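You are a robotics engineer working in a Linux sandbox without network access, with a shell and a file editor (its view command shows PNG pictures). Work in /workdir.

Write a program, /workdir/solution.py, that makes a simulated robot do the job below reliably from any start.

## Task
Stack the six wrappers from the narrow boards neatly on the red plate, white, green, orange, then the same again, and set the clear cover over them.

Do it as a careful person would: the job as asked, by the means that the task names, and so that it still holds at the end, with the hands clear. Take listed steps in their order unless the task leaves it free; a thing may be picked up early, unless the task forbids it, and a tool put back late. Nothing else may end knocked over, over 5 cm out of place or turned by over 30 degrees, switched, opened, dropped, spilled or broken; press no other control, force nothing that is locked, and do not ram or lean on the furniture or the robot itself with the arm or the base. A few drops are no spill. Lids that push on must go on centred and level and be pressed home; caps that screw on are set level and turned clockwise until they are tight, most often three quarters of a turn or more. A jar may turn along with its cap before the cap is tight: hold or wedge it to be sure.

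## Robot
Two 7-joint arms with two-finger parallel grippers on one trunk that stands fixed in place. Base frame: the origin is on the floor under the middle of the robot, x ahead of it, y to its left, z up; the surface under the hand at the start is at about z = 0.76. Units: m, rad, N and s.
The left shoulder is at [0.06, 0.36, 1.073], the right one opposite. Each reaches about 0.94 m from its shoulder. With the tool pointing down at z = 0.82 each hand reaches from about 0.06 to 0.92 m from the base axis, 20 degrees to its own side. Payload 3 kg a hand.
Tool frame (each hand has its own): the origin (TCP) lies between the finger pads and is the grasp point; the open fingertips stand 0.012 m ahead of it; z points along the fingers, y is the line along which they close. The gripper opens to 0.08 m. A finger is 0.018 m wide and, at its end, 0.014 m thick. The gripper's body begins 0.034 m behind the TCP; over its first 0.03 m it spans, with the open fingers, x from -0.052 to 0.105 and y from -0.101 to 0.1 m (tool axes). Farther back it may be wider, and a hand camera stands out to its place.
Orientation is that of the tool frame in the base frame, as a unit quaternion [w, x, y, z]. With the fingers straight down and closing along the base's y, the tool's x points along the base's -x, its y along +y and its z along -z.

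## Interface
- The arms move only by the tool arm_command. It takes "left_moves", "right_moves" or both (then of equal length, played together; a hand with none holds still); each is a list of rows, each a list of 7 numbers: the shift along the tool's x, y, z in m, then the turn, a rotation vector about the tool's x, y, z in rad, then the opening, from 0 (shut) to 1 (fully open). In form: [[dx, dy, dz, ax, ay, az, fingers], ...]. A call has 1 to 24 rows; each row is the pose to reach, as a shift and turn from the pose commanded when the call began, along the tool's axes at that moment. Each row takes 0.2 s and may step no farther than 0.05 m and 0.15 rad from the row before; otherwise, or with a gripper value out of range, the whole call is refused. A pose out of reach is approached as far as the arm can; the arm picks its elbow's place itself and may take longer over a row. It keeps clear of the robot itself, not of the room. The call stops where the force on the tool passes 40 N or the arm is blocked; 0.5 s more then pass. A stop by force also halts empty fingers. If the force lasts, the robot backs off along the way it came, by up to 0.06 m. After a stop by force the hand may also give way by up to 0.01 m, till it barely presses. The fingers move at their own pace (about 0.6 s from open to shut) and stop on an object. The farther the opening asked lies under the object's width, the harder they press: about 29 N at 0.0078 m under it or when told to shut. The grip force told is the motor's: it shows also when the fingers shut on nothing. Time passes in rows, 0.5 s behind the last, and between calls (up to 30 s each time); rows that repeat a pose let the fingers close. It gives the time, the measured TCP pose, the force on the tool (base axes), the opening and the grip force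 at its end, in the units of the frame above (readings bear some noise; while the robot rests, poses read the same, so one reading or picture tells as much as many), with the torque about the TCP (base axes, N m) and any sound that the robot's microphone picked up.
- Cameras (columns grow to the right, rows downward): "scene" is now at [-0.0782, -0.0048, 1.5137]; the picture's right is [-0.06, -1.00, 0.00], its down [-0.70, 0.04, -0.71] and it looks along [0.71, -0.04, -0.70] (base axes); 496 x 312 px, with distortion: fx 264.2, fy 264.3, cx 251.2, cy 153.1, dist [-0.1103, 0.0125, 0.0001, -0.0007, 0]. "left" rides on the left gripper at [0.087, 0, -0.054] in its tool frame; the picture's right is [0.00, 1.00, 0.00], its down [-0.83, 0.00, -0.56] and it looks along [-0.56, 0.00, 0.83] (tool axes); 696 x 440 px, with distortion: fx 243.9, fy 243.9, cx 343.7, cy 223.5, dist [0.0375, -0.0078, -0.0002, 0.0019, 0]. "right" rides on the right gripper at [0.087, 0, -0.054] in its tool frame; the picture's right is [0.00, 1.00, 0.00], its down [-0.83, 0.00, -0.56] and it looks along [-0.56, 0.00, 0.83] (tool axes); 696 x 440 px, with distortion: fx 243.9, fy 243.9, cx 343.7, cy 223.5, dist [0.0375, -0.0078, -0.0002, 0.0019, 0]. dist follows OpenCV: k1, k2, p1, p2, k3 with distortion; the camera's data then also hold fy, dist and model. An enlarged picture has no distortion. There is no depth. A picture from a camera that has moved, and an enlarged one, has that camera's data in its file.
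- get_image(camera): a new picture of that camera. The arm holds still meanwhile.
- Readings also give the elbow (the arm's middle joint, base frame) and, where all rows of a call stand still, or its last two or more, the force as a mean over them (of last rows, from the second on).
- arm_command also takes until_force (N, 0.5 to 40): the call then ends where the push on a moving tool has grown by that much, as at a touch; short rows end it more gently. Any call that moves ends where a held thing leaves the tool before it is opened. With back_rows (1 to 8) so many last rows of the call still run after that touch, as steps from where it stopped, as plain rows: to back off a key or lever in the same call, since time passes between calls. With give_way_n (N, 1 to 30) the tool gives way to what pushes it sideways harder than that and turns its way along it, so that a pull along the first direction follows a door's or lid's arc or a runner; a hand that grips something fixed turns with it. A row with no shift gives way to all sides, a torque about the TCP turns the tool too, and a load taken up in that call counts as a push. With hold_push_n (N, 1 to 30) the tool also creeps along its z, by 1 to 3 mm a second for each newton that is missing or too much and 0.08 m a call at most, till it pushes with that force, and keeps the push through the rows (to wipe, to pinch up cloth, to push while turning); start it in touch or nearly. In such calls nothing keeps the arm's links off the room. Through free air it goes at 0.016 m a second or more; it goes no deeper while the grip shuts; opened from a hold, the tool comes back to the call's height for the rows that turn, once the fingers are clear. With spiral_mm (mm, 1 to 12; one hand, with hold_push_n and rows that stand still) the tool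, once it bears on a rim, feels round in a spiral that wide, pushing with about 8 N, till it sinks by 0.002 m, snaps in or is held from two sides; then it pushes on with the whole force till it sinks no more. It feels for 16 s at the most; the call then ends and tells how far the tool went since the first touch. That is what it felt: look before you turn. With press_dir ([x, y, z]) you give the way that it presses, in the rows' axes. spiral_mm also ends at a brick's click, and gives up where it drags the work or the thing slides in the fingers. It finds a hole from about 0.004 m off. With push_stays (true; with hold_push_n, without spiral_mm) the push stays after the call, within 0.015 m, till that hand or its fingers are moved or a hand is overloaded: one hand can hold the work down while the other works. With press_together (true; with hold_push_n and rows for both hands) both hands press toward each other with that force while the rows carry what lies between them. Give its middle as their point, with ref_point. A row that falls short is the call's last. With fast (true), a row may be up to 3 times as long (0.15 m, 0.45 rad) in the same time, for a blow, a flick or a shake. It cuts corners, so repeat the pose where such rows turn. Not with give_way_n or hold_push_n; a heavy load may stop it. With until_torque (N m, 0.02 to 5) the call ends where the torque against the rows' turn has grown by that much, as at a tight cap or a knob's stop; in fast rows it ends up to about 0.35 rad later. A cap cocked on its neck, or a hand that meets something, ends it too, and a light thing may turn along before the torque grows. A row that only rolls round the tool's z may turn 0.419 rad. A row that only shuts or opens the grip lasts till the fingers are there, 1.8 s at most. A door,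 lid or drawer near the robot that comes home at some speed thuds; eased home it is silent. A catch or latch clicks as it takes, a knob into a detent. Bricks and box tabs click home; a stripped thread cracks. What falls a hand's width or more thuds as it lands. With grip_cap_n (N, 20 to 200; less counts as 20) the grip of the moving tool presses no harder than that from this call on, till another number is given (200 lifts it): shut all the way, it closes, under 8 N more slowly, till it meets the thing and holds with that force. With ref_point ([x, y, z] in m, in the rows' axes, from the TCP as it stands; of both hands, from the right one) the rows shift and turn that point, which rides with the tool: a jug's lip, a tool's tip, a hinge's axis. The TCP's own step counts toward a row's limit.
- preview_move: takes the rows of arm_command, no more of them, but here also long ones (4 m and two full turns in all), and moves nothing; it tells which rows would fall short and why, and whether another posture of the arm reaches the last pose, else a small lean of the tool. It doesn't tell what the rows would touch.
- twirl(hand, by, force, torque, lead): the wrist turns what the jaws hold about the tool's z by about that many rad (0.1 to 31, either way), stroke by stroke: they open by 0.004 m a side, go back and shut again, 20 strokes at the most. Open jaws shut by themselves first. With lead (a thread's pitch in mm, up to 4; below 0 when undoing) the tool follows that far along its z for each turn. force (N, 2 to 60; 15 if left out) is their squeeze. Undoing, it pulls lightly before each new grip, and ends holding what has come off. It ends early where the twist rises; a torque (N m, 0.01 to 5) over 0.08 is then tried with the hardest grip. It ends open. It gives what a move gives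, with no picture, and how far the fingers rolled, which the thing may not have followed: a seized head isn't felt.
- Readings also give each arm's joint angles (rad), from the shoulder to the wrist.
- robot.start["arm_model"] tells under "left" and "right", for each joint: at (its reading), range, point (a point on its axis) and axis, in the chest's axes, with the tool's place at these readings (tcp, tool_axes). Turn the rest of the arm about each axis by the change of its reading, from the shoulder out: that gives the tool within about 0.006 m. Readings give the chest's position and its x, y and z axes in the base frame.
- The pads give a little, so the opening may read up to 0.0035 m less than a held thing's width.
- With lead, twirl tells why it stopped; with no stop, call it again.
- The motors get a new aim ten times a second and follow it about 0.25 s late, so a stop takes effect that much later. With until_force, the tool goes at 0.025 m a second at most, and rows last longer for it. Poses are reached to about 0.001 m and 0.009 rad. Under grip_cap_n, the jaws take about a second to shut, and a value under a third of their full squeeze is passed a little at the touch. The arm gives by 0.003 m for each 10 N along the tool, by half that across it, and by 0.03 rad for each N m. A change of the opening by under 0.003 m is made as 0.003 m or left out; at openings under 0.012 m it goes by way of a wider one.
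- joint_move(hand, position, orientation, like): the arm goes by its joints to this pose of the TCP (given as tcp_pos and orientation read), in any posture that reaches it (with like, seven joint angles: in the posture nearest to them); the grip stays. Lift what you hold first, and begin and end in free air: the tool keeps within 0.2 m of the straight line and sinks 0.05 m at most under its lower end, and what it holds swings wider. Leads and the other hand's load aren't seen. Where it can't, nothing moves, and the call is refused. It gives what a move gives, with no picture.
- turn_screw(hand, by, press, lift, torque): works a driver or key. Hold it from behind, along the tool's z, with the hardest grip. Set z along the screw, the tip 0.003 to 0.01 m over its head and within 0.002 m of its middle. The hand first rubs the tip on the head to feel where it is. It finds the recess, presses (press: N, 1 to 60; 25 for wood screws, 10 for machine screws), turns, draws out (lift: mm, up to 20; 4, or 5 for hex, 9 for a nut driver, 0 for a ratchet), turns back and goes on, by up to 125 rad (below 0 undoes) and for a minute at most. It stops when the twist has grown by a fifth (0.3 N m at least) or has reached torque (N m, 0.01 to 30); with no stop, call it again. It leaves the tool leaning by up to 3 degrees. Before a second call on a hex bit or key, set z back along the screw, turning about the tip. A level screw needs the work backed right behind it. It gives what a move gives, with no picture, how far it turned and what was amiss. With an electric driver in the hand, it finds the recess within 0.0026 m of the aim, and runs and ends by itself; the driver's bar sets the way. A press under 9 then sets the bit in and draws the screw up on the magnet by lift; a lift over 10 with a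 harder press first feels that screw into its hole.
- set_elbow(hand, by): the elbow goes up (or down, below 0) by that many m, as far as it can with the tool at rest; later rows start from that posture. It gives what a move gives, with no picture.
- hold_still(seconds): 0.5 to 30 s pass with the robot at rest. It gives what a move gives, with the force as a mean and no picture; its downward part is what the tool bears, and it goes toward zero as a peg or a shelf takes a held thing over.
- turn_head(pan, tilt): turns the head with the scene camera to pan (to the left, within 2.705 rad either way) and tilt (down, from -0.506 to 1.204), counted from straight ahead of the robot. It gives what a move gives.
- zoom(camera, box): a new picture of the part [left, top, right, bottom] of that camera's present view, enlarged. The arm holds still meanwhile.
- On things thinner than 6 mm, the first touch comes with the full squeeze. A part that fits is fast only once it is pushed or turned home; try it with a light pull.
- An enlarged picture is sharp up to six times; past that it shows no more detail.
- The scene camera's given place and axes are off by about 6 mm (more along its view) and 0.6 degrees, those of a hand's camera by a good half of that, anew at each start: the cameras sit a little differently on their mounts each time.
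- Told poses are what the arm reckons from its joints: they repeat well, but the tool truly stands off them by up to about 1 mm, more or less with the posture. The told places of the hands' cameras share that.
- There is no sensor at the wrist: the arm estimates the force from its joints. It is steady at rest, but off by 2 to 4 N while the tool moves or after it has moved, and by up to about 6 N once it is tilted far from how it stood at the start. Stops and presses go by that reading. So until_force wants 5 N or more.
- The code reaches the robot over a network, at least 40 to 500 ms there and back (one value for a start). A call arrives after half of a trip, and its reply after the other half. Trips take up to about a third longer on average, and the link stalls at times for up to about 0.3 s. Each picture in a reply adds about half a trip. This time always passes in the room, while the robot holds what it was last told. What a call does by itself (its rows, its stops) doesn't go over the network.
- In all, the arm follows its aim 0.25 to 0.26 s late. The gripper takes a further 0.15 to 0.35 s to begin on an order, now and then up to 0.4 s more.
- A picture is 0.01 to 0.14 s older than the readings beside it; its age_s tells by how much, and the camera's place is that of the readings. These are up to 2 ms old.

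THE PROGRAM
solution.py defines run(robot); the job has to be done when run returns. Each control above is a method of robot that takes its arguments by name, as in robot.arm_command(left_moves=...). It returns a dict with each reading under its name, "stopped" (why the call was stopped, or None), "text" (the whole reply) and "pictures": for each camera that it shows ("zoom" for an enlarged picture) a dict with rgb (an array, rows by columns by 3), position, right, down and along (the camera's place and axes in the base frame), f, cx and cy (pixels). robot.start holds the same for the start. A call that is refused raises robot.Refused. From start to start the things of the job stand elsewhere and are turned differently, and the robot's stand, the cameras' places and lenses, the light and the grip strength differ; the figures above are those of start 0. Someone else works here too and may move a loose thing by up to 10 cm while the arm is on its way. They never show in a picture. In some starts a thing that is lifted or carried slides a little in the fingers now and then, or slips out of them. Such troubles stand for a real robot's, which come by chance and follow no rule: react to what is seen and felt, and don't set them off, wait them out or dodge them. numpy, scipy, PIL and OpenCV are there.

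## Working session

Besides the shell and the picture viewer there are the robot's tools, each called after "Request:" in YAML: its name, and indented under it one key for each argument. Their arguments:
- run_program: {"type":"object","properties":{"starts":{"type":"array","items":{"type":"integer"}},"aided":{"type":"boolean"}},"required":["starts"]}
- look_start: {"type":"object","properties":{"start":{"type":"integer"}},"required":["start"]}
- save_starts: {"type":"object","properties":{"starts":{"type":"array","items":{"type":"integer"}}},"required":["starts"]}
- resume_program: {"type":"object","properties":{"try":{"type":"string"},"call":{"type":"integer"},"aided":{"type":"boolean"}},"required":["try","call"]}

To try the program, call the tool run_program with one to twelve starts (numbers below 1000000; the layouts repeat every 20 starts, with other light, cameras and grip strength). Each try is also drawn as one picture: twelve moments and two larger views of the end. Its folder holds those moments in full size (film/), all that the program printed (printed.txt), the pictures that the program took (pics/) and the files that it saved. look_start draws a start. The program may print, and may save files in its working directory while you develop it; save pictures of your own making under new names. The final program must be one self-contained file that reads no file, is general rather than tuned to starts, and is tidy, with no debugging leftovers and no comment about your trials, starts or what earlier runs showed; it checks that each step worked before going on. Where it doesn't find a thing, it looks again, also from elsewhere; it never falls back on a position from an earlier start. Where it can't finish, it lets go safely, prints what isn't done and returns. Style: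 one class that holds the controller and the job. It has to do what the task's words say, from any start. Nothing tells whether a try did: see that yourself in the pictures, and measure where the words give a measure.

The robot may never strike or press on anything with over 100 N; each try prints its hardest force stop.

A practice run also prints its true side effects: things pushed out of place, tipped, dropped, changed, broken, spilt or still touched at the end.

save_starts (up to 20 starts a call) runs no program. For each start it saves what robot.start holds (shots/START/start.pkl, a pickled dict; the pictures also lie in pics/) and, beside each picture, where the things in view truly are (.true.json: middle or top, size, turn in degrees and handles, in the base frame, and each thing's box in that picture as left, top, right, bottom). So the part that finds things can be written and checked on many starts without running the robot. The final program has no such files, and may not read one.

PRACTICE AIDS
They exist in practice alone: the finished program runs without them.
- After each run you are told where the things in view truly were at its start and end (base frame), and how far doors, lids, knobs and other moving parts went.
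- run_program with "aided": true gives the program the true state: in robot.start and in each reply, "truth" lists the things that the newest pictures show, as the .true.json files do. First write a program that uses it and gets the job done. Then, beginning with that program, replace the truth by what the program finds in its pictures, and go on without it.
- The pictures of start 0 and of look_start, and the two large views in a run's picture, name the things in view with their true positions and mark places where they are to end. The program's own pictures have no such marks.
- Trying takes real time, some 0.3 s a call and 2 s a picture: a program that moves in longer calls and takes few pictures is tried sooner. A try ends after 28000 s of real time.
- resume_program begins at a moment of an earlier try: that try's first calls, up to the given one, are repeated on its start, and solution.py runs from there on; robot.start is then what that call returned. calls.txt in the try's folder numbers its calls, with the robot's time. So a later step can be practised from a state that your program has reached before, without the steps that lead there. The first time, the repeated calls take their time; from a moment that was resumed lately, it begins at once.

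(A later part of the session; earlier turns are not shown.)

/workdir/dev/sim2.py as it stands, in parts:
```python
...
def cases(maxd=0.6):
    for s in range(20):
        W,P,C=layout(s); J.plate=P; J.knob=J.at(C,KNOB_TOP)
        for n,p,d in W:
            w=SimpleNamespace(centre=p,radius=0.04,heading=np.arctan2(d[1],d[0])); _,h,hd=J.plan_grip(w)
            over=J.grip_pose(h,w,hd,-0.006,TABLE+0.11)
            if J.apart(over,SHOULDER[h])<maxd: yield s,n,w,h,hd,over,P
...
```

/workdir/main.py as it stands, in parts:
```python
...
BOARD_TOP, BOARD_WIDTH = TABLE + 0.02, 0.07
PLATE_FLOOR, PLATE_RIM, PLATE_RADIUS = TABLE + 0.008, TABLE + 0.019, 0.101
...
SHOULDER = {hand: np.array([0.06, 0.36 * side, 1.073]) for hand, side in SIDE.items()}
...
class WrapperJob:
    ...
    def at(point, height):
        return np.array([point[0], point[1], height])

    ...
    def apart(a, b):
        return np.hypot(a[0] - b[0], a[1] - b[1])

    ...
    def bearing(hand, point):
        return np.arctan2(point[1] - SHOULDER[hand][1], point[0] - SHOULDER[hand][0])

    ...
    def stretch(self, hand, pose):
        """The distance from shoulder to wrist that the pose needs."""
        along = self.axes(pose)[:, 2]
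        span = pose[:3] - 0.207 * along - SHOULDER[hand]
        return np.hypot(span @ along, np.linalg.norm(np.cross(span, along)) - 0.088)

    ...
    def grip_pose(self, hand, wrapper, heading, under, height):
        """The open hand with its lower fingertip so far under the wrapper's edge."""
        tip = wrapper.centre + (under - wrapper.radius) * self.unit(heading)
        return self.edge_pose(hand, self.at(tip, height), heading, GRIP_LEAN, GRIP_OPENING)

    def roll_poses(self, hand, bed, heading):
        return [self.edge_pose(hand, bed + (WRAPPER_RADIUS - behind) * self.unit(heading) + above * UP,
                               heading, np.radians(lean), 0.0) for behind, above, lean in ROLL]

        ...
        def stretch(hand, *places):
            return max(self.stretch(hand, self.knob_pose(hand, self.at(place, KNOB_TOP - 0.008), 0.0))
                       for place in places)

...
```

```bash
cd /workdir && cat dev/sim.py dev/sim2.py dev/t2.py dev/hook.py dev/mk.sh dev/jstat.py; cat dev/layouts.py | head -60
```

```text
import sys,pickle,re; sys.path[:0]=['/workdir','/workdir/dev']
from main import *
np.set_printoptions(precision=2,suppress=True,linewidth=190)
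class R: pass
r=R(); r.start=pickle.load(open('/workdir/shots/0/start.pkl','rb')); J=WrapperJob(r); M=r.start['arm_model']
def rot(a,t):
    K=np.array([[0,-a[2],a[1]],[a[2],0,-a[0]],[-a[1],a[0],0]]); return np.eye(3)+np.sin(t)*K+(1-np.cos(t))*K@K
def fkj(h,q):
    m=M[h]; A=np.eye(3); t=np.zeros(3); ax=[]; pt=[]
    for i in range(7):
        a=np.array(m['axis'][i]); p=np.array(m['point'][i]); ax.append(A@a); pt.append(A@p+t)
        T=rot(a,q[i]-m['at'][i]); t=t+A@(p-T@p); A=A@T
    P=A@m['tcp']+t; ax=np.array(ax); pt=np.array(pt)
    return P+[0,0,1.073],A@np.array(m['tool_axes']).T,np.vstack([np.cross(ax,P-pt).T,ax.T]),pt+[0,0,1.073]
LO,HI=np.array(M['left']['range']).T
def solve(h,q,p,A,W=np.ones(7),null=None,iters=6):
    for k in range(iters):
        P,B,Jc,_=fkj(h,q); e=np.r_[p-P,Rotation.from_matrix(A@B.T).as_rotvec()]
        Jp=(W[:,None]*Jc.T)@np.linalg.inv((Jc*W)@Jc.T+1e-5*np.eye(6)); d=Jp@e
        if null is not None and k==0: d=d+(np.eye(7)-Jp@Jc)@null(q)
        q=np.clip(q+d,LO,HI)
    return q
def follow(h,q,q2,n=10,**k):
    p,A,_,_=fkj(h,q); p2,A2,_,_=fkj(h,q2); w=Rotation.from_matrix(A2@A.T).as_rotvec()
    for s in np.linspace(0,1,n+1)[1:]: q=solve(h,q,p+(p2-p)*s,Rotation.from_rotvec(w*s).as_matrix()@A,**k)
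    return q
if __name__=='__main__':
    import glob
    L=[np.array(eval(re.search(r'(?:hover|moved) (\[.*?\])',l)[1])) for l in open(glob.glob('runs/033*/log.txt')[0]) if re.search(r'(hover|moved) \[',l)]
    for a,b in zip(L,L[1:]):
        c=follow('left',a,b); n=np.linalg.svd(fkj('left',b)[2])[2][-1]; n=n*np.sign(n[np.argmax(abs(n))])
        print(a,'->',b,'minnorm',c,'null %.2f'%((b-c)@n),n)
from sim import *
from layouts import *
def nearest(h,goal,like):
    G=J.axes(goal); best=None; rng=np.random.default_rng(0)
    for k in range(4):
        q=np.clip(like+(k>0)*rng.normal(0,0.5,7),LO+.05,HI-.05)
        for it in range(60):
            P,B,Jc,_=fkj(h,q); e=np.r_[goal[:3]-P,Rotation.from_matrix(G@B.T).as_rotvec()]
            Jp=Jc.T@np.linalg.inv(Jc@Jc.T+1e-4*np.eye(6)); d=Jp@e+(np.eye(7)-np.linalg.pinv(Jc)@Jc)@(0.4*(like-q))*(it<52)
            q=np.clip(q+d*min(1,0.4/np.abs(d).max()),LO,HI)
        if np.linalg.norm(e)<0.002: return q
    return None
def like(h,goal,posture):
    b=J.bearing(h,goal); return posture+SIDE[h]*np.array([-b,0,0,0,0,0,goal[3]-b])
def path(h,q,poses,log):
    for a,b in zip(poses,poses[1:]):
        n=int(max(np.linalg.norm((b-a)[:3])/0.015,np.linalg.norm((b-a)[3:6])/0.06,1))+1
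        for s in np.linspace(0,1,n+1)[1:]:
            g=a+(b-a)*s; q=solve(h,q,g[:3],J.axes(g),iters=2); log.append(q)
    return q
def cases(maxd=0.6):
    for s in range(20):
        W,P,C=layout(s); J.plate=P; J.knob=J.at(C,KNOB_TOP)
        for n,p,d in W:
            w=SimpleNamespace(centre=p,radius=0.04,heading=np.arctan2(d[1],d[0])); _,h,hd=J.plan_grip(w)
            over=J.grip_pose(h,w,hd,-0.006,TABLE+0.11)
            if J.apart(over,SHOULDER[h])<maxd: yield s,n,w,h,hd,over,P
def hover(h,over):
    near=max(0.54-J.apart(over,SHOULDER[h]),0)*J.unit(J.bearing(h,over))
    if J.apart(over,SHOULDER[h])<0.45:
        g=J.raised(over,CARRY_HEIGHT); q=nearest(h,g,like(h,g,NEAR_POSTURE)); pre=[g,over]
    else:
        g=J.raised(J.shifted(over,near),SWING_HEIGHT); q=nearest(h,g,like(h,g,FAR_POSTURE)); pre=[g,J.raised(over,SWING_HEIGHT),over]
    return q,pre
if __name__=='__main__':
    for s,n,w,h,hd,over,P in sorted(cases(0.55),key=lambda c:J.apart(c[5],SHOULDER[c[3]])):
        q,pre=hover(h,over); L=[]
        if q is None: print(s,n,'no ik'); continue
        q=qh=path(h,q,pre,L); grip=J.grip_pose(h,w,hd,0.002,BOARD_TOP); e=J.unit(hd)
        q=qg=path(h,q,[over,grip],L)
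        way=[J.shifted(grip,a*e+b*UP) for a,b in ((0,0),(0.006,0.025),(0.02,0.06),(0.025,0.115))]
        q=ql=path(h,q,way,L); bed=J.at(P,PLATE_FLOOR); h2=J.bearing(h,bed); roll=J.roll_poses(h,bed,h2); o2=J.shifted(J.raised(roll[0],CARRY_HEIGHT),-0.02*J.unit(h2))
        q=path(h,q,[way[-1],o2,roll[0],roll[-1]],L); L=np.array(L)
        print('%2d %s %s d%.2f'%(s,n[0],h[0],J.apart(over,SHOULDER[h])),qh,'lift q2 %.2f'%ql[1],'min q2 %.2f margin %.2f'%(L[:,1].min(),np.minimum(L-LO,HI-L).min()),q)
from sim2 import *
import glob
def seeded(h,goal,q,lam=1e-3,step=0.3):
    G=J.axes(goal); q=np.clip(q,LO,HI)
    for it in range(80):
        P,B,Jc,_=fkj(h,q); e=np.r_[goal[:3]-P,Rotation.from_matrix(G@B.T).as_rotvec()]
        if np.linalg.norm(e)<1e-4: break
        d=Jc.T@np.linalg.solve(Jc@Jc.T+lam*np.eye(6),e); q=np.clip(q+d*min(1,step/np.abs(d).max()),LO,HI)
    return q if np.linalg.norm(e)<0.002 else None
if __name__=='__main__':
  real={}
  for f in sorted(glob.glob('runs/02[129]_*/log.txt')+glob.glob('runs/03[12]_*/log.txt')):
    s=int(re.search(r'start(\d+)',f)[1])%20
    for m in re.finditer(r'swing (.) (\[.*?, 0.9\]) ([\d.]+)s (\[.*?\])',open(f).read()):
        real.setdefault((s,m[1]),[]).append((np.array(eval(m[2])),np.array(eval(m[4])),m[3]))
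  for s,n,w,h,hd,over,P in sorted(cases(0.45),key=lambda c:J.apart(c[5],SHOULDER[c[3]])):
    g=J.raised(over,CARRY_HEIGHT); l=like(h,g,NEAR_POSTURE)
    print(s,n[0],h[0],'like',l,'near',nearest(h,g,l),'seed',seeded(h,g,l))
    for p,q,t in real.get((s,h[0]),[]):
        if J.apart(p,g)<0.02: print(' '*58,'real',q,t)


# ---- dev hook ----
import sys, pickle, time, traceback
np.set_printoptions(precision=1, suppress=True, linewidth=200)
def mm(v):
    return None if v is None else np.round(1000*np.array(v,float),1)
class Proxy:
    def __init__(s, robot):
        s.r=robot; s.start=robot.start; s.Refused=robot.Refused; s.T={}; s.truth=robot.start.get('truth'); s.n=0; s.t=0; s.last=robot.start; s.npic=0
    def watch(s):
        K=s.T
        for t in s.truth:
            n=t['name']; c=np.array(t['centre']); rest={'red plate':[0.77],'narrow board':[0.77],'clear cover':[0.788]}.get(n,[0.78,0.761] if n.split()[0] in ORDER else [])
            if not any(abs(c[2]-z)<0.0015 for z in rest): continue
            L=K.setdefault(n,[]); d=min([np.linalg.norm(c-p) for p in L]+[9])
            if d>0.006:
                if d<0.2: log('MOVED',n,mm(c),'by',mm(d))
                L.append(c)
    def __getattr__(s, name):
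        f=getattr(s.r,name)
        def g(**kw):
            r=f(**kw); s.n+=1
            if r.get('truth'): s.truth=r['truth']; s.watch()
            if 'time' in r: s.t=r['time']
            if 'left_tcp_pos' in r: s.last=r
            if r.get('stopped'): log('   STOP',name,r['stopped'])
            for l in r['text'].split('\n'):
                if any(w in l for w in ('leant','sound','heard','short','slip')) and name!='preview_move': log('   TEXT',l[:200])
            if name=='get_image':
                c=kw['camera']; p=r['pictures'][c]; s.npic=s.n
                pickle.dump(dict(pic={k:v for k,v in p.items() if k!='rgb'},cam=c,truth=r.get('truth'),
                  read={k:v for k,v in s.last.items() if k not in('pictures','truth','text')},
                  state={k:v for k,v in vars(JOB[0]).items() if k not in ('robot','reading')}),open(f'c{s.n:03d}.pkl','wb'))
                cv2.imwrite(f'c{s.n:03d}.png',p['rgb'][:,:,::-1].copy())
            return r
        return g
JOB=[None]
def log(*a):
    P=JOB[0].robot if JOB[0] else None
    print(f'[{P.n:3d} {P.t:5.0f}]' if P else '',*a,flush=True)
class Dev(WrapperJob):
    def true(s,name,near=None):
        T=[t for t in (s.robot.truth or []) if t['name']==name]
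        if not T: return None
        return np.array(min(T,key=lambda t:0 if near is None else np.linalg.norm(np.array(t['centre'])-near))['centre'])
    def err(s,name,p):
        if p is None: return 'none'
        t=s.true(name,p)
        return f'{mm(p)}' if t is None else f'err {mm(p-t)}'
    def move(s,hand,*way,**kw):
        ok=super().move(hand,*way,**kw)
        if not ok: log('   move short',hand,mm(s.pose[hand]-way[-1]),np.round(s.reading[hand+'_joint angles'],2).tolist())
        return ok
    def swing(s,hand,goal,posture):
        t=s.robot.t; super().swing(hand,goal,posture)
        log('   swing',hand[0],np.round(goal[:3],2).tolist(),'%.1fs'%(s.robot.t-t),np.round(s.reading[hand+'_joint angles'],1).tolist())
    def survey(s):
        super().survey()
        log('survey',[(w.colour[0],s.err(w.colour+' wrapper',w.centre)) for w in s.wrappers],'plate',s.err('red plate',s.plate),'knob',s.err('clear cover',s.knob))
    def calibrate(s,hand):
        ok=super().calibrate(hand); log('calib',hand,ok,mm(s.mount[hand])); return ok
    def hover_over(s,colour):
        w,hand,heading=super().hover_over(colour)
        log('hover',colour,hand,s.err(colour+' wrapper',w.centre),'r',mm(w.radius),'over',mm(w.overhang),'head %.0f slant %.2f'%(np.degrees(w.heading),heading-w.heading),'sup',w.support)
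        return w,hand,heading
    def take_wrapper(s,colour):
        r=super().take_wrapper(colour); log('taken gap',mm(s.gap(r))); return r
    def find_bed(s,hand,cramped):
        b=super().find_bed(hand,cramped); log('bed',mm(b),'plate',s.err('red plate',s.plate),'gap',mm(s.gap(hand))); return b
    def debug(s,tag,view,*a):
        if tag=='held':
            lying,bed,heading,aim,plate=a; e=s.unit(heading)
            log('held','none' if lying is None else 'al %.1f sd %.1f sup %d'%(1000*(lying.centre-bed)@e,1000*(lying.centre-bed)@np.cross(UP,e),lying.support),'aim',mm(aim),'plate',None if plate is None else mm(plate-s.plate))
            s.e=e
        elif tag=='laid':
            share,top,col=a; e=s.e; lying=s.fit_round(s.wrapper_outline(view,col,top)[0],top,0.04,30)
            if share<0.97: log('share',round(share,2))
            log('laid','none' if lying is None else 'al %.1f sd %.1f r %.1f sup %d'%(1000*(lying.centre-top)@e,1000*(lying.centre-top)@np.cross(UP,e),1000*lying.radius,lying.support))
            if s.robot.truth:
                P=s.true('red plate'); W=sorted([t for t in s.robot.truth if 'wrapper' in t['name'] and s.apart(t['centre'],P)<0.1],key=lambda t:t['centre'][2])
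                log('   true stack',' '.join('%s%s'%(t['name'][0],mm(np.array(t['centre'])-P)[:2]) for t in W),'bed',mm(top-P)[:2])
        elif tag=='knob':
            log('knob spot',s.err('clear cover',a[0]),'measured',s.err('clear cover',a[1]),mm(a[1]))
        else:
            log(tag,*[mm(x) if isinstance(x,np.ndarray) else x for x in a])
def run(robot):
    out=sys.stdout; sys.stdout=open('log.txt','w')
    try:
        j=Dev(Proxy(robot)); JOB[0]=j
        j.run(); log('end')
    except Exception:
        traceback.print_exc(file=sys.stdout)
    finally:
        sys.stdout.flush(); sys.stdout=out
#!/bin/bash
cat /workdir/main.py /workdir/dev/hook.py > /workdir/solution.py && python -m py_compile /workdir/solution.py && echo ok
import glob,pickle,re,sys,numpy as np
np.set_printoptions(precision=2,suppress=True,linewidth=200)
st=pickle.load(open('shots/0/start.pkl','rb'))
R=np.array(st['arm_model']['left']['range'])
print(R.T if R is not None else st['arm_model']['left'].keys())
rows=[]
for d in sorted(sum([glob.glob('runs/'+p) for p in sys.argv[1:]],[])):
    try: L=open(d+'/log.txt').read().split('\n')
    except: continue
    for l in L:
        m=re.match(r'\[ *(\d+) +\d+\] (held|hover|bed|cover over)',l)
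        if not m: continue
        try: p=pickle.load(open(f'{d}/c{int(m[1]):03d}.pkl','rb'))
        except: continue
        h=p['cam']; q=np.array(p['read'][h+'_joint angles'])
        rows.append((d[5:],int(m[1]),m[2],h,q,np.min(np.minimum(q-R[:,0],R[:,1]-q)),np.argmin(np.minimum(q-R[:,0],R[:,1]-q))+1,p['read'][h+'_tcp_pos']))
print(len(rows))
seen=set()
for r in sorted(rows,key=lambda r:r[4][1]):
    if (r[0],r[2]) in seen: continue
    seen.add((r[0],r[2])); print(*r[:5],'%.2f'%r[5],r[6],np.array(r[7]))
    if len(seen)>28: break
print('by margin'); seen=set()
for r in sorted(rows,key=lambda r:r[5]):
    if (r[0],r[2]) in seen: continue
    seen.add((r[0],r[2])); print(*r[:5],'%.2f'%r[5],r[6],np.array(r[7]))
    if len(seen)>20: break
import json,pickle,numpy as np
def layout(s):
    T={}
    for c in ['scene','left','right']:
        for t in json.load(open(f'/workdir/shots/{s}/pics/000_{c}.true.json'))['things']:
            T[(t['name'],tuple(t['centre']))]=t
    W=[(k[0].split()[0],np.array(k[1])) for k in T if 'wrapper' in k[0]]
    W.sort(key=lambda w:-w[1][1])
    out=[]
    for g in (W[:3],W[3:]):
        u=g[2][1]-g[0][1]; u[2]=0; u/=np.linalg.norm(u); d=np.array([-u[1],u[0],0])
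        out+=[(n,p,d) for n,p in g]
    get=lambda n:[np.array(k[1]) for k in T if k[0]==n][0]
    return out,get('red plate'),get('clear cover')
```

```bash
cd /workdir && cat > dev/t3.py <<'EOF'
from t2 import *
print(LO,HI)
for s,n,w,h,hd,over,P in sorted(cases(0.56),key=lambda c:J.apart(c[5],SHOULDER[c[3]])):
    o='right' if h=='left' else 'left'
    st=[J.stretch(o,J.grip_pose(o,w,w.heading+sl,0,BOARD_TOP)) for sl in (-.35,-.2,0,.2,.35)]
    bed=J.at(P,PLATE_FLOOR)
    print('%2d %s %s d%.2f'%(s,n[0],h[0],J.apart(over,SHOULDER[h])),w.centre[:2],'head %.2f slant %.2f bear %.2f'%(w.heading,hd-w.heading,J.bearing(h,over)),'own %.2f'%J.stretch(h,J.grip_pose(h,w,hd,0,BOARD_TOP)),'other',np.array(st),'plate',P[:2],'%.2f'%J.stretch(o,J.roll_poses(o,bed,J.bearing(o,bed))[0]))
EOF
cd dev && python t3.py
```

```text
[-2.86 -1.73 -2.86  0.1  -2.86 -0.58 -3.65] [2.86 1.73 2.86 3.04 2.86 3.12 2.08]
14 o l d0.35 [0.44 0.26] head 0.11 slant 0.00 bear -0.29 own 0.23 other [0.62 0.6  0.58 0.56 0.55] plate [ 0.48 -0.17] 0.32
14 o r d0.37 [ 0.47 -0.38] head 0.06 slant 0.00 bear -0.06 own 0.24 other [0.68 0.69 0.72 0.74 0.76] plate [ 0.48 -0.17] 0.53
 4 o r d0.38 [ 0.48 -0.41] head -0.06 slant 0.00 bear -0.13 own 0.25 other [0.7  0.71 0.73 0.76 0.78] plate [ 0.51 -0.19] 0.57
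16 o l d0.39 [0.47 0.24] head 0.22 slant 0.00 bear -0.32 own 0.26 other [0.6  0.58 0.56 0.55 0.54] plate [ 0.58 -0.15] 0.42
 4 o l d0.39 [0.46 0.2 ] head -0.02 slant 0.00 bear -0.41 own 0.26 other [0.59 0.57 0.55 0.53 0.52] plate [ 0.51 -0.19] 0.34
14 g r d0.39 [ 0.47 -0.49] head 0.06 slant 0.00 bear -0.33 own 0.26 other [0.78 0.79 0.82 0.84 0.86] plate [ 0.48 -0.17] 0.53
 4 g r d0.40 [ 0.47 -0.52] head -0.06 slant 0.00 bear -0.39 own 0.27 other [0.79 0.81 0.83 0.85 0.88] plate [ 0.51 -0.19] 0.57
14 w l d0.41 [0.45 0.16] head 0.11 slant 0.00 bear -0.53 own 0.28 other [0.53 0.51 0.49 0.47 0.47] plate [ 0.48 -0.17] 0.32
10 o l d0.41 [0.49 0.24] head -0.22 slant 0.00 bear -0.28 own 0.27 other [0.66 0.64 0.62 0.59 0.58] plate [ 0.49 -0.15] 0.34
10 g r d0.41 [ 0.5  -0.47] head -0.21 slant 0.00 bear -0.25 own 0.28 other [0.75 0.76 0.78 0.8  0.82] plate [ 0.49 -0.15] 0.52
10 o r d0.42 [ 0.52 -0.37] head -0.21 slant 0.00 bear 0.00 own 0.28 other [0.67 0.68 0.7  0.72 0.73] plate [ 0.49 -0.15] 0.52
10 w l d0.43 [0.47 0.14] head -0.22 slant 0.00 bear -0.52 own 0.29 other [0.56 0.54 0.52 0.5  0.48] plate [ 0.49 -0.15] 0.34
 0 o l d0.43 [0.52 0.31] head 0.29 slant 0.00 bear -0.15 own 0.29 other [0.67 0.66 0.64 0.63 0.62] plate [ 0.64 -0.11] 0.49
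10 w r d0.43 [ 0.48 -0.57] head -0.21 slant 0.00 bear -0.49 own 0.29 other [0.84 0.85 0.87 0.89 0.91] plate [ 0.49 -0.15] 0.52
 1 o l d0.44 [0.52 0.21] head -0.09 slant 0.00 bear -0.35 own 0.30 other [0.63 0.61 0.58 0.56 0.55] plate [ 0.51 -0.2 ] 0.34
 2 o r d0.44 [ 0.51 -0.53] head 0.14 slant 0.00 bear -0.40 own 0.31 other [0.84 0.85 0.88 0.9  0.92] plate [ 0.62 -0.29] 0.71
 4 w l d0.44 [0.46 0.1 ] head -0.02 slant 0.00 bear -0.63 own 0.31 other [0.5  0.48 0.46 0.44 0.43] plate [ 0.51 -0.19] 0.34
14 w r d0.44 [ 0.48 -0.59] head 0.06 slant 0.00 bear -0.55 own 0.31 other [0.88 0.89 0.92 0.94 0.96] plate [ 0.48 -0.17] 0.53
 4 w r d0.45 [ 0.47 -0.62] head -0.06 slant 0.00 bear -0.61 own 0.31 other [0.89 0.9  0.93 0.95 0.97] plate [ 0.51 -0.19] 0.57
16 w l d0.45 [0.49 0.14] head 0.22 slant 0.00 bear -0.52 own 0.32 other [0.52 0.51 0.49 0.48 0.47] plate [ 0.58 -0.15] 0.42
17 o r d0.46 [ 0.54 -0.46] head 0.40 slant 0.00 bear -0.26 own 0.33 other [0.82 0.84 0.86 0.89 0.91] plate [ 0.59 -0.25] 0.66
11 o r d0.47 [ 0.55 -0.49] head 0.15 slant 0.00 bear -0.29 own 0.33 other [0.81 0.83 0.85 0.88 0.9 ] plate [ 0.56 -0.29] 0.67
11 g r d0.47 [ 0.49 -0.09] head 0.19 slant 0.00 bear 0.58 own 0.33 other [0.46 0.47 0.49 0.51 0.53] plate [ 0.56 -0.29] 0.67
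10 g l d0.47 [0.45 0.04] head -0.22 slant 0.00 bear -0.74 own 0.33 other [0.46 0.44 0.42 0.4  0.39] plate [ 0.49 -0.15] 0.34
 7 o l d0.47 [0.55 0.23] head -0.09 slant 0.00 bear -0.27 own 0.33 other [0.67 0.65 0.63 0.61 0.59] plate [ 0.56 -0.17] 0.40
 2 g r d0.47 [ 0.51 -0.13] head 0.12 slant 0.00 bear 0.51 own 0.33 other [0.49 0.5  0.52 0.54 0.56] plate [ 0.62 -0.29] 0.71
14 g l d0.48 [0.46 0.06] head 0.11 slant 0.00 bear -0.71 own 0.35 other [0.45 0.43 0.41 0.4  0.39] plate [ 0.48 -0.17] 0.32
 9 o r d0.48 [ 0.57 -0.39] head 0.32 slant 0.00 bear -0.08 own 0.34 other [0.75 0.77 0.8  0.82 0.84] plate [ 0.63 -0.17] 0.63
 1 w l d0.48 [0.51 0.1 ] head -0.09 slant 0.00 bear -0.56 own 0.34 other [0.53 0.51 0.49 0.47 0.46] plate [ 0.51 -0.2 ] 0.34
 0 w l d0.48 [0.55 0.21] head 0.29 slant 0.00 bear -0.34 own 0.35 other [0.6  0.59 0.57 0.56 0.56] plate [ 0.64 -0.11] 0.49
16 o r d0.49 [ 0.58 -0.37] head 0.31 slant 0.00 bear -0.05 own 0.34 other [0.75 0.76 0.79 0.81 0.84] plate [ 0.58 -0.15] 0.59
 5 o l d0.49 [0.58 0.24] head -0.05 slant 0.00 bear -0.25 own 0.35 other [0.68 0.66 0.64 0.62 0.61] plate [ 0.6  -0.16] 0.44
 0 g r d0.49 [ 0.59 -0.4 ] head -0.13 slant 0.00 bear -0.06 own 0.35 other [0.73 0.74 0.76 0.78 0.8 ] plate [ 0.64 -0.11] 0.60
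18 w r d0.50 [ 0.58 -0.5 ] head -0.34 slant 0.00 bear -0.25 own 0.35 other [0.8  0.81 0.82 0.84 0.86] plate [ 0.63 -0.1 ] 0.59
 0 w r d0.50 [ 0.58 -0.5 ] head -0.13 slant 0.00 bear -0.27 own 0.35 other [0.82 0.83 0.84 0.87 0.89] plate [ 0.64 -0.11] 0.60
 7 o r d0.50 [ 0.6  -0.36] head -0.05 slant 0.00 bear 0.00 own 0.35 other [0.71 0.72 0.74 0.76 0.78] plate [ 0.56 -0.17] 0.58
 7 w l d0.50 [0.54 0.13] head -0.09 slant 0.00 bear -0.47 own 0.36 other [0.58 0.56 0.53 0.52 0.51] plate [ 0.56 -0.17] 0.40
 7 g r d0.50 [ 0.59 -0.47] head -0.05 slant 0.00 bear -0.21 own 0.36 other [0.8  0.81 0.83 0.85 0.87] plate [ 0.56 -0.17] 0.58
 4 g r d0.50 [ 0.46 -0.01] head -0.02 slant 0.00 bear 0.78 own 0.37 other [0.36 0.37 0.38 0.4  0.41] plate [ 0.51 -0.19] 0.57
 2 g r d0.51 [ 0.52 -0.63] head 0.14 slant 0.00 bear -0.58 own 0.37 other [0.94 0.95 0.98 1.01 1.03] plate [ 0.62 -0.29] 0.71
18 o l d0.51 [0.6  0.28] head -0.04 slant 0.00 bear -0.16 own 0.36 other [0.72 0.7  0.68 0.66 0.65] plate [ 0.63 -0.1 ] 0.48
 0 o r d0.51 [ 0.61 -0.29] head -0.13 slant 0.00 bear 0.15 own 0.37 other [0.66 0.66 0.68 0.7  0.72] plate [ 0.64 -0.11] 0.60
18 g r d0.52 [ 0.61 -0.4 ] head -0.34 slant 0.00 bear -0.05 own 0.37 other [0.74 0.74 0.75 0.77 0.79] plate [ 0.63 -0.1 ] 0.59
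11 w r d0.52 [0.47 0.01] head 0.19 slant 0.00 bear 0.77 own 0.38 other [0.37 0.38 0.4  0.42 0.44] plate [ 0.56 -0.29] 0.67
11 g r d0.52 [ 0.56 -0.59] head 0.15 slant 0.00 bear -0.47 own 0.38 other [0.91 0.93 0.96 0.98 1.  ] plate [ 0.56 -0.29] 0.67
 5 w l d0.52 [0.57 0.13] head -0.05 slant 0.00 bear -0.45 own 0.38 other [0.59 0.57 0.55 0.53 0.52] plate [ 0.6  -0.16] 0.44
 2 w r d0.52 [ 0.5  -0.02] head 0.12 slant 0.00 bear 0.69 own 0.38 other [0.4  0.41 0.43 0.45 0.47] plate [ 0.62 -0.29] 0.71
 1 g r d0.52 [ 0.61 -0.48] head -0.23 slant 0.00 bear -0.21 own 0.38 other [0.81 0.82 0.83 0.85 0.87] plate [ 0.51 -0.2 ] 0.57
 9 g r d0.53 [ 0.61 -0.49] head 0.32 slant 0.00 bear -0.27 own 0.39 other [0.86 0.87 0.9  0.93 0.95] plate [ 0.63 -0.17] 0.63
 7 w r d0.53 [ 0.59 -0.57] head -0.05 slant 0.00 bear -0.41 own 0.38 other [0.89 0.9  0.92 0.95 0.97] plate [ 0.56 -0.17] 0.58
16 g l d0.53 [0.52 0.04] head 0.22 slant 0.00 bear -0.67 own 0.41 other [0.45 0.44 0.43 0.42 0.41] plate [ 0.58 -0.15] 0.42
17 g r d0.53 [ 0.58 -0.56] head 0.40 slant 0.00 bear -0.42 own 0.40 other [0.92 0.94 0.97 1.   1.02] plate [ 0.59 -0.25] 0.66
 1 w r d0.53 [ 0.59 -0.58] head -0.23 slant 0.00 bear -0.41 own 0.38 other [0.89 0.9  0.91 0.93 0.95] plate [ 0.51 -0.2 ] 0.57
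18 w l d0.53 [0.6  0.17] head -0.04 slant 0.00 bear -0.36 own 0.39 other [0.63 0.62 0.6  0.58 0.57] plate [ 0.63 -0.1 ] 0.48
16 g r d0.53 [ 0.62 -0.47] head 0.31 slant 0.00 bear -0.24 own 0.39 other [0.85 0.87 0.89 0.92 0.94] plate [ 0.58 -0.15] 0.59
 1 o r d0.53 [ 0.63 -0.38] head -0.23 slant 0.20 bear -0.03 own 0.39 other [0.74 0.74 0.76 0.78 0.79] plate [ 0.51 -0.2 ] 0.57
 1 g l d0.54 [ 0.5 -0. ] head -0.09 slant 0.00 bear -0.74 own 0.40 other [0.44 0.43 0.41 0.39 0.38] plate [ 0.51 -0.2 ] 0.34
 7 g l d0.55 [0.54 0.02] head -0.09 slant 0.00 bear -0.65 own 0.41 other [0.49 0.47 0.45 0.44 0.43] plate [ 0.56 -0.17] 0.40
 0 g l d0.55 [0.58 0.11] head 0.29 slant 0.00 bear -0.50 own 0.42 other [0.54 0.53 0.52 0.51 0.51] plate [ 0.64 -0.11] 0.49
13 g r d0.55 [ 0.58 -0.09] head -0.15 slant 0.00 bear 0.52 own 0.41 other [0.49 0.5  0.51 0.52 0.54] plate [ 0.65 -0.3 ] 0.74
12 o r d0.55 [ 0.65 -0.39] head -0.01 slant 0.00 bear -0.04 own 0.40 other [0.76 0.78 0.79 0.82 0.83] plate [ 0.62 -0.2 ] 0.65
18 o r d0.55 [ 0.65 -0.3 ] head -0.34 slant 0.00 bear 0.13 own 0.41 other [0.68 0.69 0.69 0.71 0.72] plate [ 0.63 -0.1 ] 0.59
17 g r d0.56 [ 0.55 -0.04] head -0.22 slant 0.00 bear 0.64 own 0.43 other [0.44 0.44 0.45 0.46 0.47] plate [ 0.59 -0.25] 0.66
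```

```bash
cd /workdir && ls runs | tr '\n' ' '; echo; python dev/jstat.py '02[129]_*' '03[12]_*' | head -60; grep -h "refused\|short" runs/02[129]_*/log.txt runs/03[12]_*/log.txt | cut -c1-220 | head -40
```

```text
002_start0 003_start0 004_start0 005_start0 006_start0 007_start0 008_start13 008_start14 008_start19 009_start0 010_start0 011_start0 012_start0 012_start1 013_start1 014_start2 014_start3 015_start4 015_start5 015_start6 015_start7 015_start8 015_start9 016_start1 017_start4 018_start10 018_start11 018_start12 018_start4 018_start9 019_start13 019_start14 019_start15 019_start16 019_start17 019_start18 019_start19 020_start14 021_start0 021_start1 021_start14 021_start19 021_start24 021_start30 021_start34 021_start36 022_start22 022_start23 022_start25 022_start26 022_start27 022_start28 022_start29 022_start31 022_start32 022_start33 022_start35 022_start38 023_start33 024_start33 025_start33 026_start19 027_start27 028_start27 029_start40 029_start41 029_start46 029_start48 029_start53 029_start54 029_start57 029_start59 030_start102 030_start123 030_start144 030_start165 030_start187 030_start209 030_start230 030_start251 030_start272 030_start295 030_start316 030_start338 031_start123 031_start316 032_start316 032_start50 032_start62 032_start64 032_start74 033_start316 
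[[-2.86 -1.73 -2.86  0.1  -2.86 -0.58 -3.65]
 [ 2.86  1.73  2.86  3.04  2.86  3.12  2.08]]
737
031_start316 107 held left [-2.21 -0.99  2.81  1.03 -2.78 -0.57  1.43] 0.01 6 [ 0.59 -0.15  0.88]
031_start316 110 bed left [-2.21 -0.99  2.81  1.03 -2.78 -0.57  1.43] 0.01 6 [ 0.59 -0.15  0.88]
032_start316 121 held left [-2.2  -0.93  2.83  1.06 -2.82 -0.57  1.43] 0.00 6 [ 0.58 -0.15  0.91]
032_start316 101 bed left [-2.2  -0.91  2.81  1.1  -2.79 -0.58  1.42] -0.00 6 [ 0.58 -0.14  0.91]
021_start24 143 held left [-1.58 -0.9   2.48  1.82  1.26  0.41 -2.41] 0.39 3 [ 0.49 -0.17  0.8 ]
021_start34 92 held left [-1.51 -0.85  2.48  1.93  1.35  0.37 -2.5 ] 0.39 3 [ 0.46 -0.15  0.79]
021_start14 86 held left [-1.52 -0.84  2.48  1.94  1.37  0.36 -2.52] 0.38 3 [ 0.46 -0.15  0.79]
029_start54 92 held left [-1.51 -0.84  2.48  1.94  1.35  0.36 -2.5 ] 0.38 3 [ 0.46 -0.15  0.79]
021_start24 140 bed left [-1.93 -0.64  2.86  1.85  0.72  0.14 -2.11] 0.01 3 [ 0.52 -0.2   0.9 ]
021_start34 89 bed left [-1.87 -0.57  2.85  1.98  0.87  0.1  -2.25] 0.01 3 [ 0.48 -0.18  0.89]
029_start54 89 bed left [-1.87 -0.57  2.85  1.98  0.89  0.09 -2.27] 0.02 3 [ 0.49 -0.18  0.9 ]
021_start14 83 bed left [-1.88 -0.56  2.86  1.99  0.88  0.09 -2.27] 0.01 3 [ 0.48 -0.18  0.9 ]
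032_start74 105 bed right [-0.37  0.18  0.61  2.43 -2.26 -0.02  0.47] 0.56 6 [ 0.49 -0.16  0.9 ]
032_start64 38 hover left [-0.93  0.22  1.5   2.65 -1.68  0.47  0.48] 0.39 4 [0.42 0.1  0.89]
021_start24 38 hover left [-0.99  0.23  1.54  2.65 -1.69  0.47  0.46] 0.38 4 [0.42 0.11 0.89]
021_start14 77 hover left [-2.23  0.25  2.35  2.88 -1.96  0.31  0.53] 0.16 4 [0.4  0.26 0.89]
021_start34 83 hover left [-2.22  0.26  2.35  2.88 -1.95  0.32  0.53] 0.15 4 [0.4  0.26 0.89]
029_start54 83 hover left [-2.22  0.27  2.37  2.89 -1.93  0.33  0.53] 0.14 4 [0.4  0.25 0.89]
021_start30 138 hover right [-1.76  0.29  1.56  2.69 -2.01  0.3   0.34] 0.35 4 [ 0.48 -0.37  0.89]
032_start62 120 bed right [ 0.18  0.3  -0.14  2.46 -0.43 -0.18 -1.19] 0.39 6 [ 0.63 -0.29  0.9 ]
022_start22 93 bed right [ 0.15  0.3  -0.11  2.45 -0.38 -0.18 -1.24] 0.39 6 [ 0.63 -0.29  0.9 ]
021_start0 96 hover left [-1.58  0.32  1.61  2.69 -1.82  0.46  0.39] 0.35 4 [0.48 0.3  0.89]
029_start40 78 hover left [-1.59  0.33  1.6   2.69 -1.83  0.46  0.38] 0.34 4 [0.49 0.3  0.89]
032_start50 127 hover left [-0.68  0.33  1.33  2.57 -1.74  0.5   0.37] 0.47 4 [0.41 0.05 0.89]
029_start57 121 bed right [-0.42  0.34  0.45  2.29 -1.67  0.02 -0.15] 0.59 6 [ 0.6  -0.24  0.89]
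032_start74 43 hover left [-1.34  0.35  1.82  2.77 -1.7   0.61  0.52] 0.27 4 [0.41 0.15 0.89]
022_start31 123 bed right [-0.93  0.36  0.89  2.39 -1.86  0.13 -0.04] 0.64 4 [ 0.57 -0.28  0.9 ]
021_start36 72 hover left [-1.67  0.37  1.89  2.82 -1.8   0.55  0.46] 0.22 4 [0.43 0.24 0.89]
032_start62 83 hover right [-1.63  0.37  0.87  2.45 -2.17 -0.21 -0.34] 0.37 6 [ 0.46 -0.54  0.89]
by margin
031_start316 105 bed left [-2.22 -0.98  2.83  1.04 -2.78 -0.58  1.42] -0.01 6 [ 0.59 -0.15  0.88]
031_start316 102 held left [-2.22 -0.98  2.82  1.05 -2.79 -0.58  1.43] -0.00 6 [ 0.59 -0.15  0.88]
032_start316 91 held left [-2.24 -0.89  2.86  1.16 -2.82 -0.58  1.45] -0.00 6 [ 0.58 -0.12  0.89]
032_start316 101 bed left [-2.2  -0.91  2.81  1.1  -2.79 -0.58  1.42] -0.00 6 [ 0.58 -0.14  0.91]
022_start33 143 cover over right [ 0.55  0.59 -0.56  2.39 -0.47 -0.57 -2.56] 0.00 6 [ 0.65 -0.3   0.85]
021_start14 83 bed left [-1.88 -0.56  2.86  1.99  0.88  0.09 -2.27] 0.01 3 [ 0.48 -0.18  0.9 ]
021_start24 140 bed left [-1.93 -0.64  2.86  1.85  0.72  0.14 -2.11] 0.01 3 [ 0.52 -0.2   0.9 ]
021_start34 89 bed left [-1.87 -0.57  2.85  1.98  0.87  0.1  -2.25] 0.01 3 [ 0.48 -0.18  0.89]
029_start54 89 bed left [-1.87 -0.57  2.85  1.98  0.89  0.09 -2.27] 0.02 3 [ 0.49 -0.18  0.9 ]
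029_start54 83 hover left [-2.22  0.27  2.37  2.89 -1.93  0.33  0.53] 0.14 4 [0.4  0.25 0.89]
021_start34 83 hover left [-2.22  0.26  2.35  2.88 -1.95  0.32  0.53] 0.15 4 [0.4  0.26 0.89]
029_start59 150 cover over left [ 0.23  1.57  1.15  0.8  -1.65  0.56 -2.6 ] 0.16 2 [ 0.75 -0.21  0.85]
021_start14 77 hover left [-2.23  0.25  2.35  2.88 -1.96  0.31  0.53] 0.16 4 [0.4  0.26 0.89]
021_start19 146 cover over left [ 0.24  1.56  1.13  0.79 -1.59  0.59 -2.64] 0.17 2 [ 0.75 -0.21  0.85]
021_start24 103 held right [-0.03  0.44  0.52  2.67  0.64 -0.39 -2.17] 0.19 6 [ 0.48 -0.2   0.8 ]
032_start74 167 hover right [-2.1   0.55  1.62  2.84 -2.17  0.27 -0.09] 0.20 4 [ 0.42 -0.38  0.89]
031_start316 79 hover left [-1.72  0.38  1.9   2.83 -1.83  0.55  0.45] 0.21 4 [0.43 0.25 0.89]
032_start316 81 hover left [-1.71  0.39  1.89  2.83 -1.84  0.54  0.45] 0.21 4 [0.43 0.25 0.89]
021_start36 72 hover left [-1.67  0.37  1.89  2.82 -1.8   0.55  0.46] 0.22 4 [0.43 0.24 0.89]
032_start64 140 hover left [-1.57  0.4   1.8   2.81 -1.93  0.47  0.37] 0.23 4 [0.42 0.21 0.89]
021_start24 134 hover left [-1.58  0.4   1.79  2.8  -1.93  0.47  0.36] 0.24 4 [0.43 0.22 0.89]
[184   321]    move short left [-1.1 -0.8  9.6 -4.4  6.6  8.3  0. ] [-0.14, 1.16, 0.92, 1.63, -2.01, 0.45, -1.9]
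[160   314]    move short left [-0.8 -0.8  8.2 -4.7 -1.6 -3.3  0. ] [-0.05, 1.16, 0.99, 1.78, -2.13, 0.49, -1.82]
[ 75   132] refused it found no way there; nothing moved
[167   295]    move short left [-0.4 -0.6  9.9 -1.1  2.8 -5.9  0. ] [-0.23, 1.29, 1.15, 1.95, -2.26, 0.66, -1.86]
[149   316]    move short left [ 1.3  0.4  5.9  1.1 -1.8 -3.1  0. ] [0.31, 1.6, 1.03, 0.68, -1.46, 0.52, -2.7]
[161   283]    move short left [-0.4 -0.1  8.5  2.5 -0.2 -2.1  0. ] [-0.1, 1.23, 1.05, 1.79, -2.15, 0.55, -1.87]
[168   329]    move short left [-0.2 -0.4 11.4 -5.5  2.   1.2  0. ] [-0.19, 1.1, 1.03, 1.95, -2.22, 0.53, -1.72]
[ 81   137] refused it found no way there; nothing moved
[173   297]    move short left [-0.3 -0.5  7.   2.1  3.3  4.1  0. ] [-0.14, 1.18, 1.06, 1.9, -2.21, 0.56, -1.78]
[154   293]    move short left [-0.  -0.1 10.6  4.5 -2.   2.1  0. ] [-0.19, 1.28, 1.08, 1.72, -2.11, 0.58, -1.95]
[163   281]    move short right [-0.2 -0.2 10.4  1.5 -1.5  0.5  0. ] [-1.06, 0.87, 1.03, 2.27, -2.44, 0.49, -1.38]
[151   285]    move short left [-0.1 -0.2  8.9  2.5  1.1  2.   0. ] [-0.14, 1.23, 0.94, 1.53, -1.95, 0.46, -2.0]
[147   279]    move short left [141.6 154.1   0.5 264.6  91.  169.9   0. ] [0.29, 0.84, 0.1, 1.62, -1.05, -0.04, -2.25]
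[161   301]    move short left [-0.   0.   8.8  0.1  0.6  0.3  0. ] [0.93, 0.9, -0.38, 1.66, -1.1, -0.31, -1.92]
[147   270]    move short left [-0.  -0.5  7.1 -0.7 -2.9  1.2  0. ] [0.42, 1.08, 0.33, 1.33, -1.24, 0.11, -2.22]
[159   315]    move short left [-0.  -0.4  8.   0.8 -1.   0.7  0. ] [-0.09, 1.18, 0.97, 1.7, -2.07, 0.48, -1.87]
[153   264]    move short left [ 0.1 -0.2 11.4  3.5  4.5 -1.2  0. ] [0.36, 1.12, 0.32, 1.26, -1.1, 0.12, -2.35]
[165   278]    move short left [ 0.5  0.2  4.8 -4.2  0.2 -7.3  0. ] [0.46, 0.98, 0.21, 1.45, -1.52, 0.01, -1.87]
[144   248]    move short right [ 0.6 -0.6  9.3 -2.2  1.   3.6  0. ] [-1.11, 0.76, 1.06, 2.42, -2.57, 0.5, -1.2]
[145   311]    move short left [ 0.3 -0.2  7.  -0.6  2.8  1.6  0. ] [0.5, 1.01, 0.23, 1.41, -1.36, 0.04, -2.04]
[146   250]    TEXT right hand out of reach, approached as far as the arm can: row 7 (row 7: joint 6 at its end (1 is at the shoulder); short by 0.004 m and 0.0 rad)
[146   250]    move short right [ 0.6  0.4  9.9  0.8 -6.   2.   0. ] [0.13, 0.61, -0.03, 2.38, -0.03, -0.57, -3.1]
[157   263]    move short left [-0.2 -0.2  8.6  0.5  3.4  2.8  0. ] [0.04, 1.28, 0.93, 1.42, -1.87, 0.46, -2.09]
[167   290]    move short left [ 0.2 -0.7  7.3 -1.5 -2.5  0.6  0. ] [-0.24, 1.23, 1.02, 1.7, -2.09, 0.52, -1.91]
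[160   276]    move short left [ 0.2 -0.6  8.9  2.1 -4.6 -2.   0. ] [0.26, 0.89, 0.39, 1.65, -1.11, 0.18, -2.34]
[154   293]    move short left [-0.4 -0.3  9.3  3.2  0.1  3.6  0. ] [-0.04, 1.15, 1.01, 1.77, -1.77, 0.58, -2.11]
[137   236]    move short left [143.1 172.2   0.7 268.9  74.9 128.3   0. ] [0.1, 1.06, 0.51, 1.29, -0.86, 0.41, -2.66]
[151   255]    move short left [ 1.  -0.  12.   1.   0.9  1.9  0. ] [0.35, 1.07, 0.49, 1.36, -0.98, 0.34, -2.54]
[143   284]    move short left [ 0.6  0.3  8.8 -2.9  2.5 -8.1  0. ] [0.31, 1.15, 0.48, 1.21, -0.88, 0.37, -2.66]
[146   282]    move short right [ 0.1  0.4 10.1  0.2  1.3  1.5  0. ] [0.44, 0.6, -0.51, 2.26, -0.89, -0.37, -2.21]
[ 81   137] refused it found no way there; nothing moved
[173   300]    move short left [-1.1 -0.8 10.3  1.6  2.3 -0.5  0. ] [-0.15, 1.16, 1.09, 1.91, -1.89, 0.64, -2.04]
[142   304]    move short right [ 0.2  0.2  9.1 -2.3  5.5  6.3  0. ] [-0.88, 0.74, 0.94, 2.28, -2.1, 0.38, -1.57]
[153   299]    move short left [ 0.1 -0.9  9.6 -0.4  1.3 -0.1  0. ] [0.29, 1.6, 1.05, 0.72, -1.55, 0.49, -2.64]
[179   361]    move short left [ 0.1 -0.3  8.  -1.4 -5.2 -6.9  0. ] [-0.13, 1.22, 0.96, 1.53, -1.61, 0.57, -2.28]
[ 84   152]    TEXT left hand out of reach, approached as far as the arm can: row 15 (row 15: joint 3, 5, 6 at its end (1 is at the shoulder); short by 0.013 m and 0.017 rad)
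[ 84   152]    move short left [-14.   41.7   1.1  98.   22.1  40.1   0. ] [-2.24, -0.87, 2.86, 1.19, -2.81, -0.57, 1.44]
[ 86   153]    TEXT left hand out of reach, approached as far as the arm can: row 1 (row 1: joint 3, 5, 6 at its end (1 is at the shoulder); short by 0.009 m and 0.017 rad)
[ 86   153]    move short left [-24.6  52.4  35.1 100.6  36.5  52.2   0. ] [-2.22, -0.89, 2.83, 1.17, -2.82, -0.57, 1.46]
[ 88   154]    TEXT left hand out of reach, approached as far as the arm can: row 2 (row 2: joint 3, 5, 6 at its end (1 is at the shoulder); short by 0.009 m and 0.017 rad)
```

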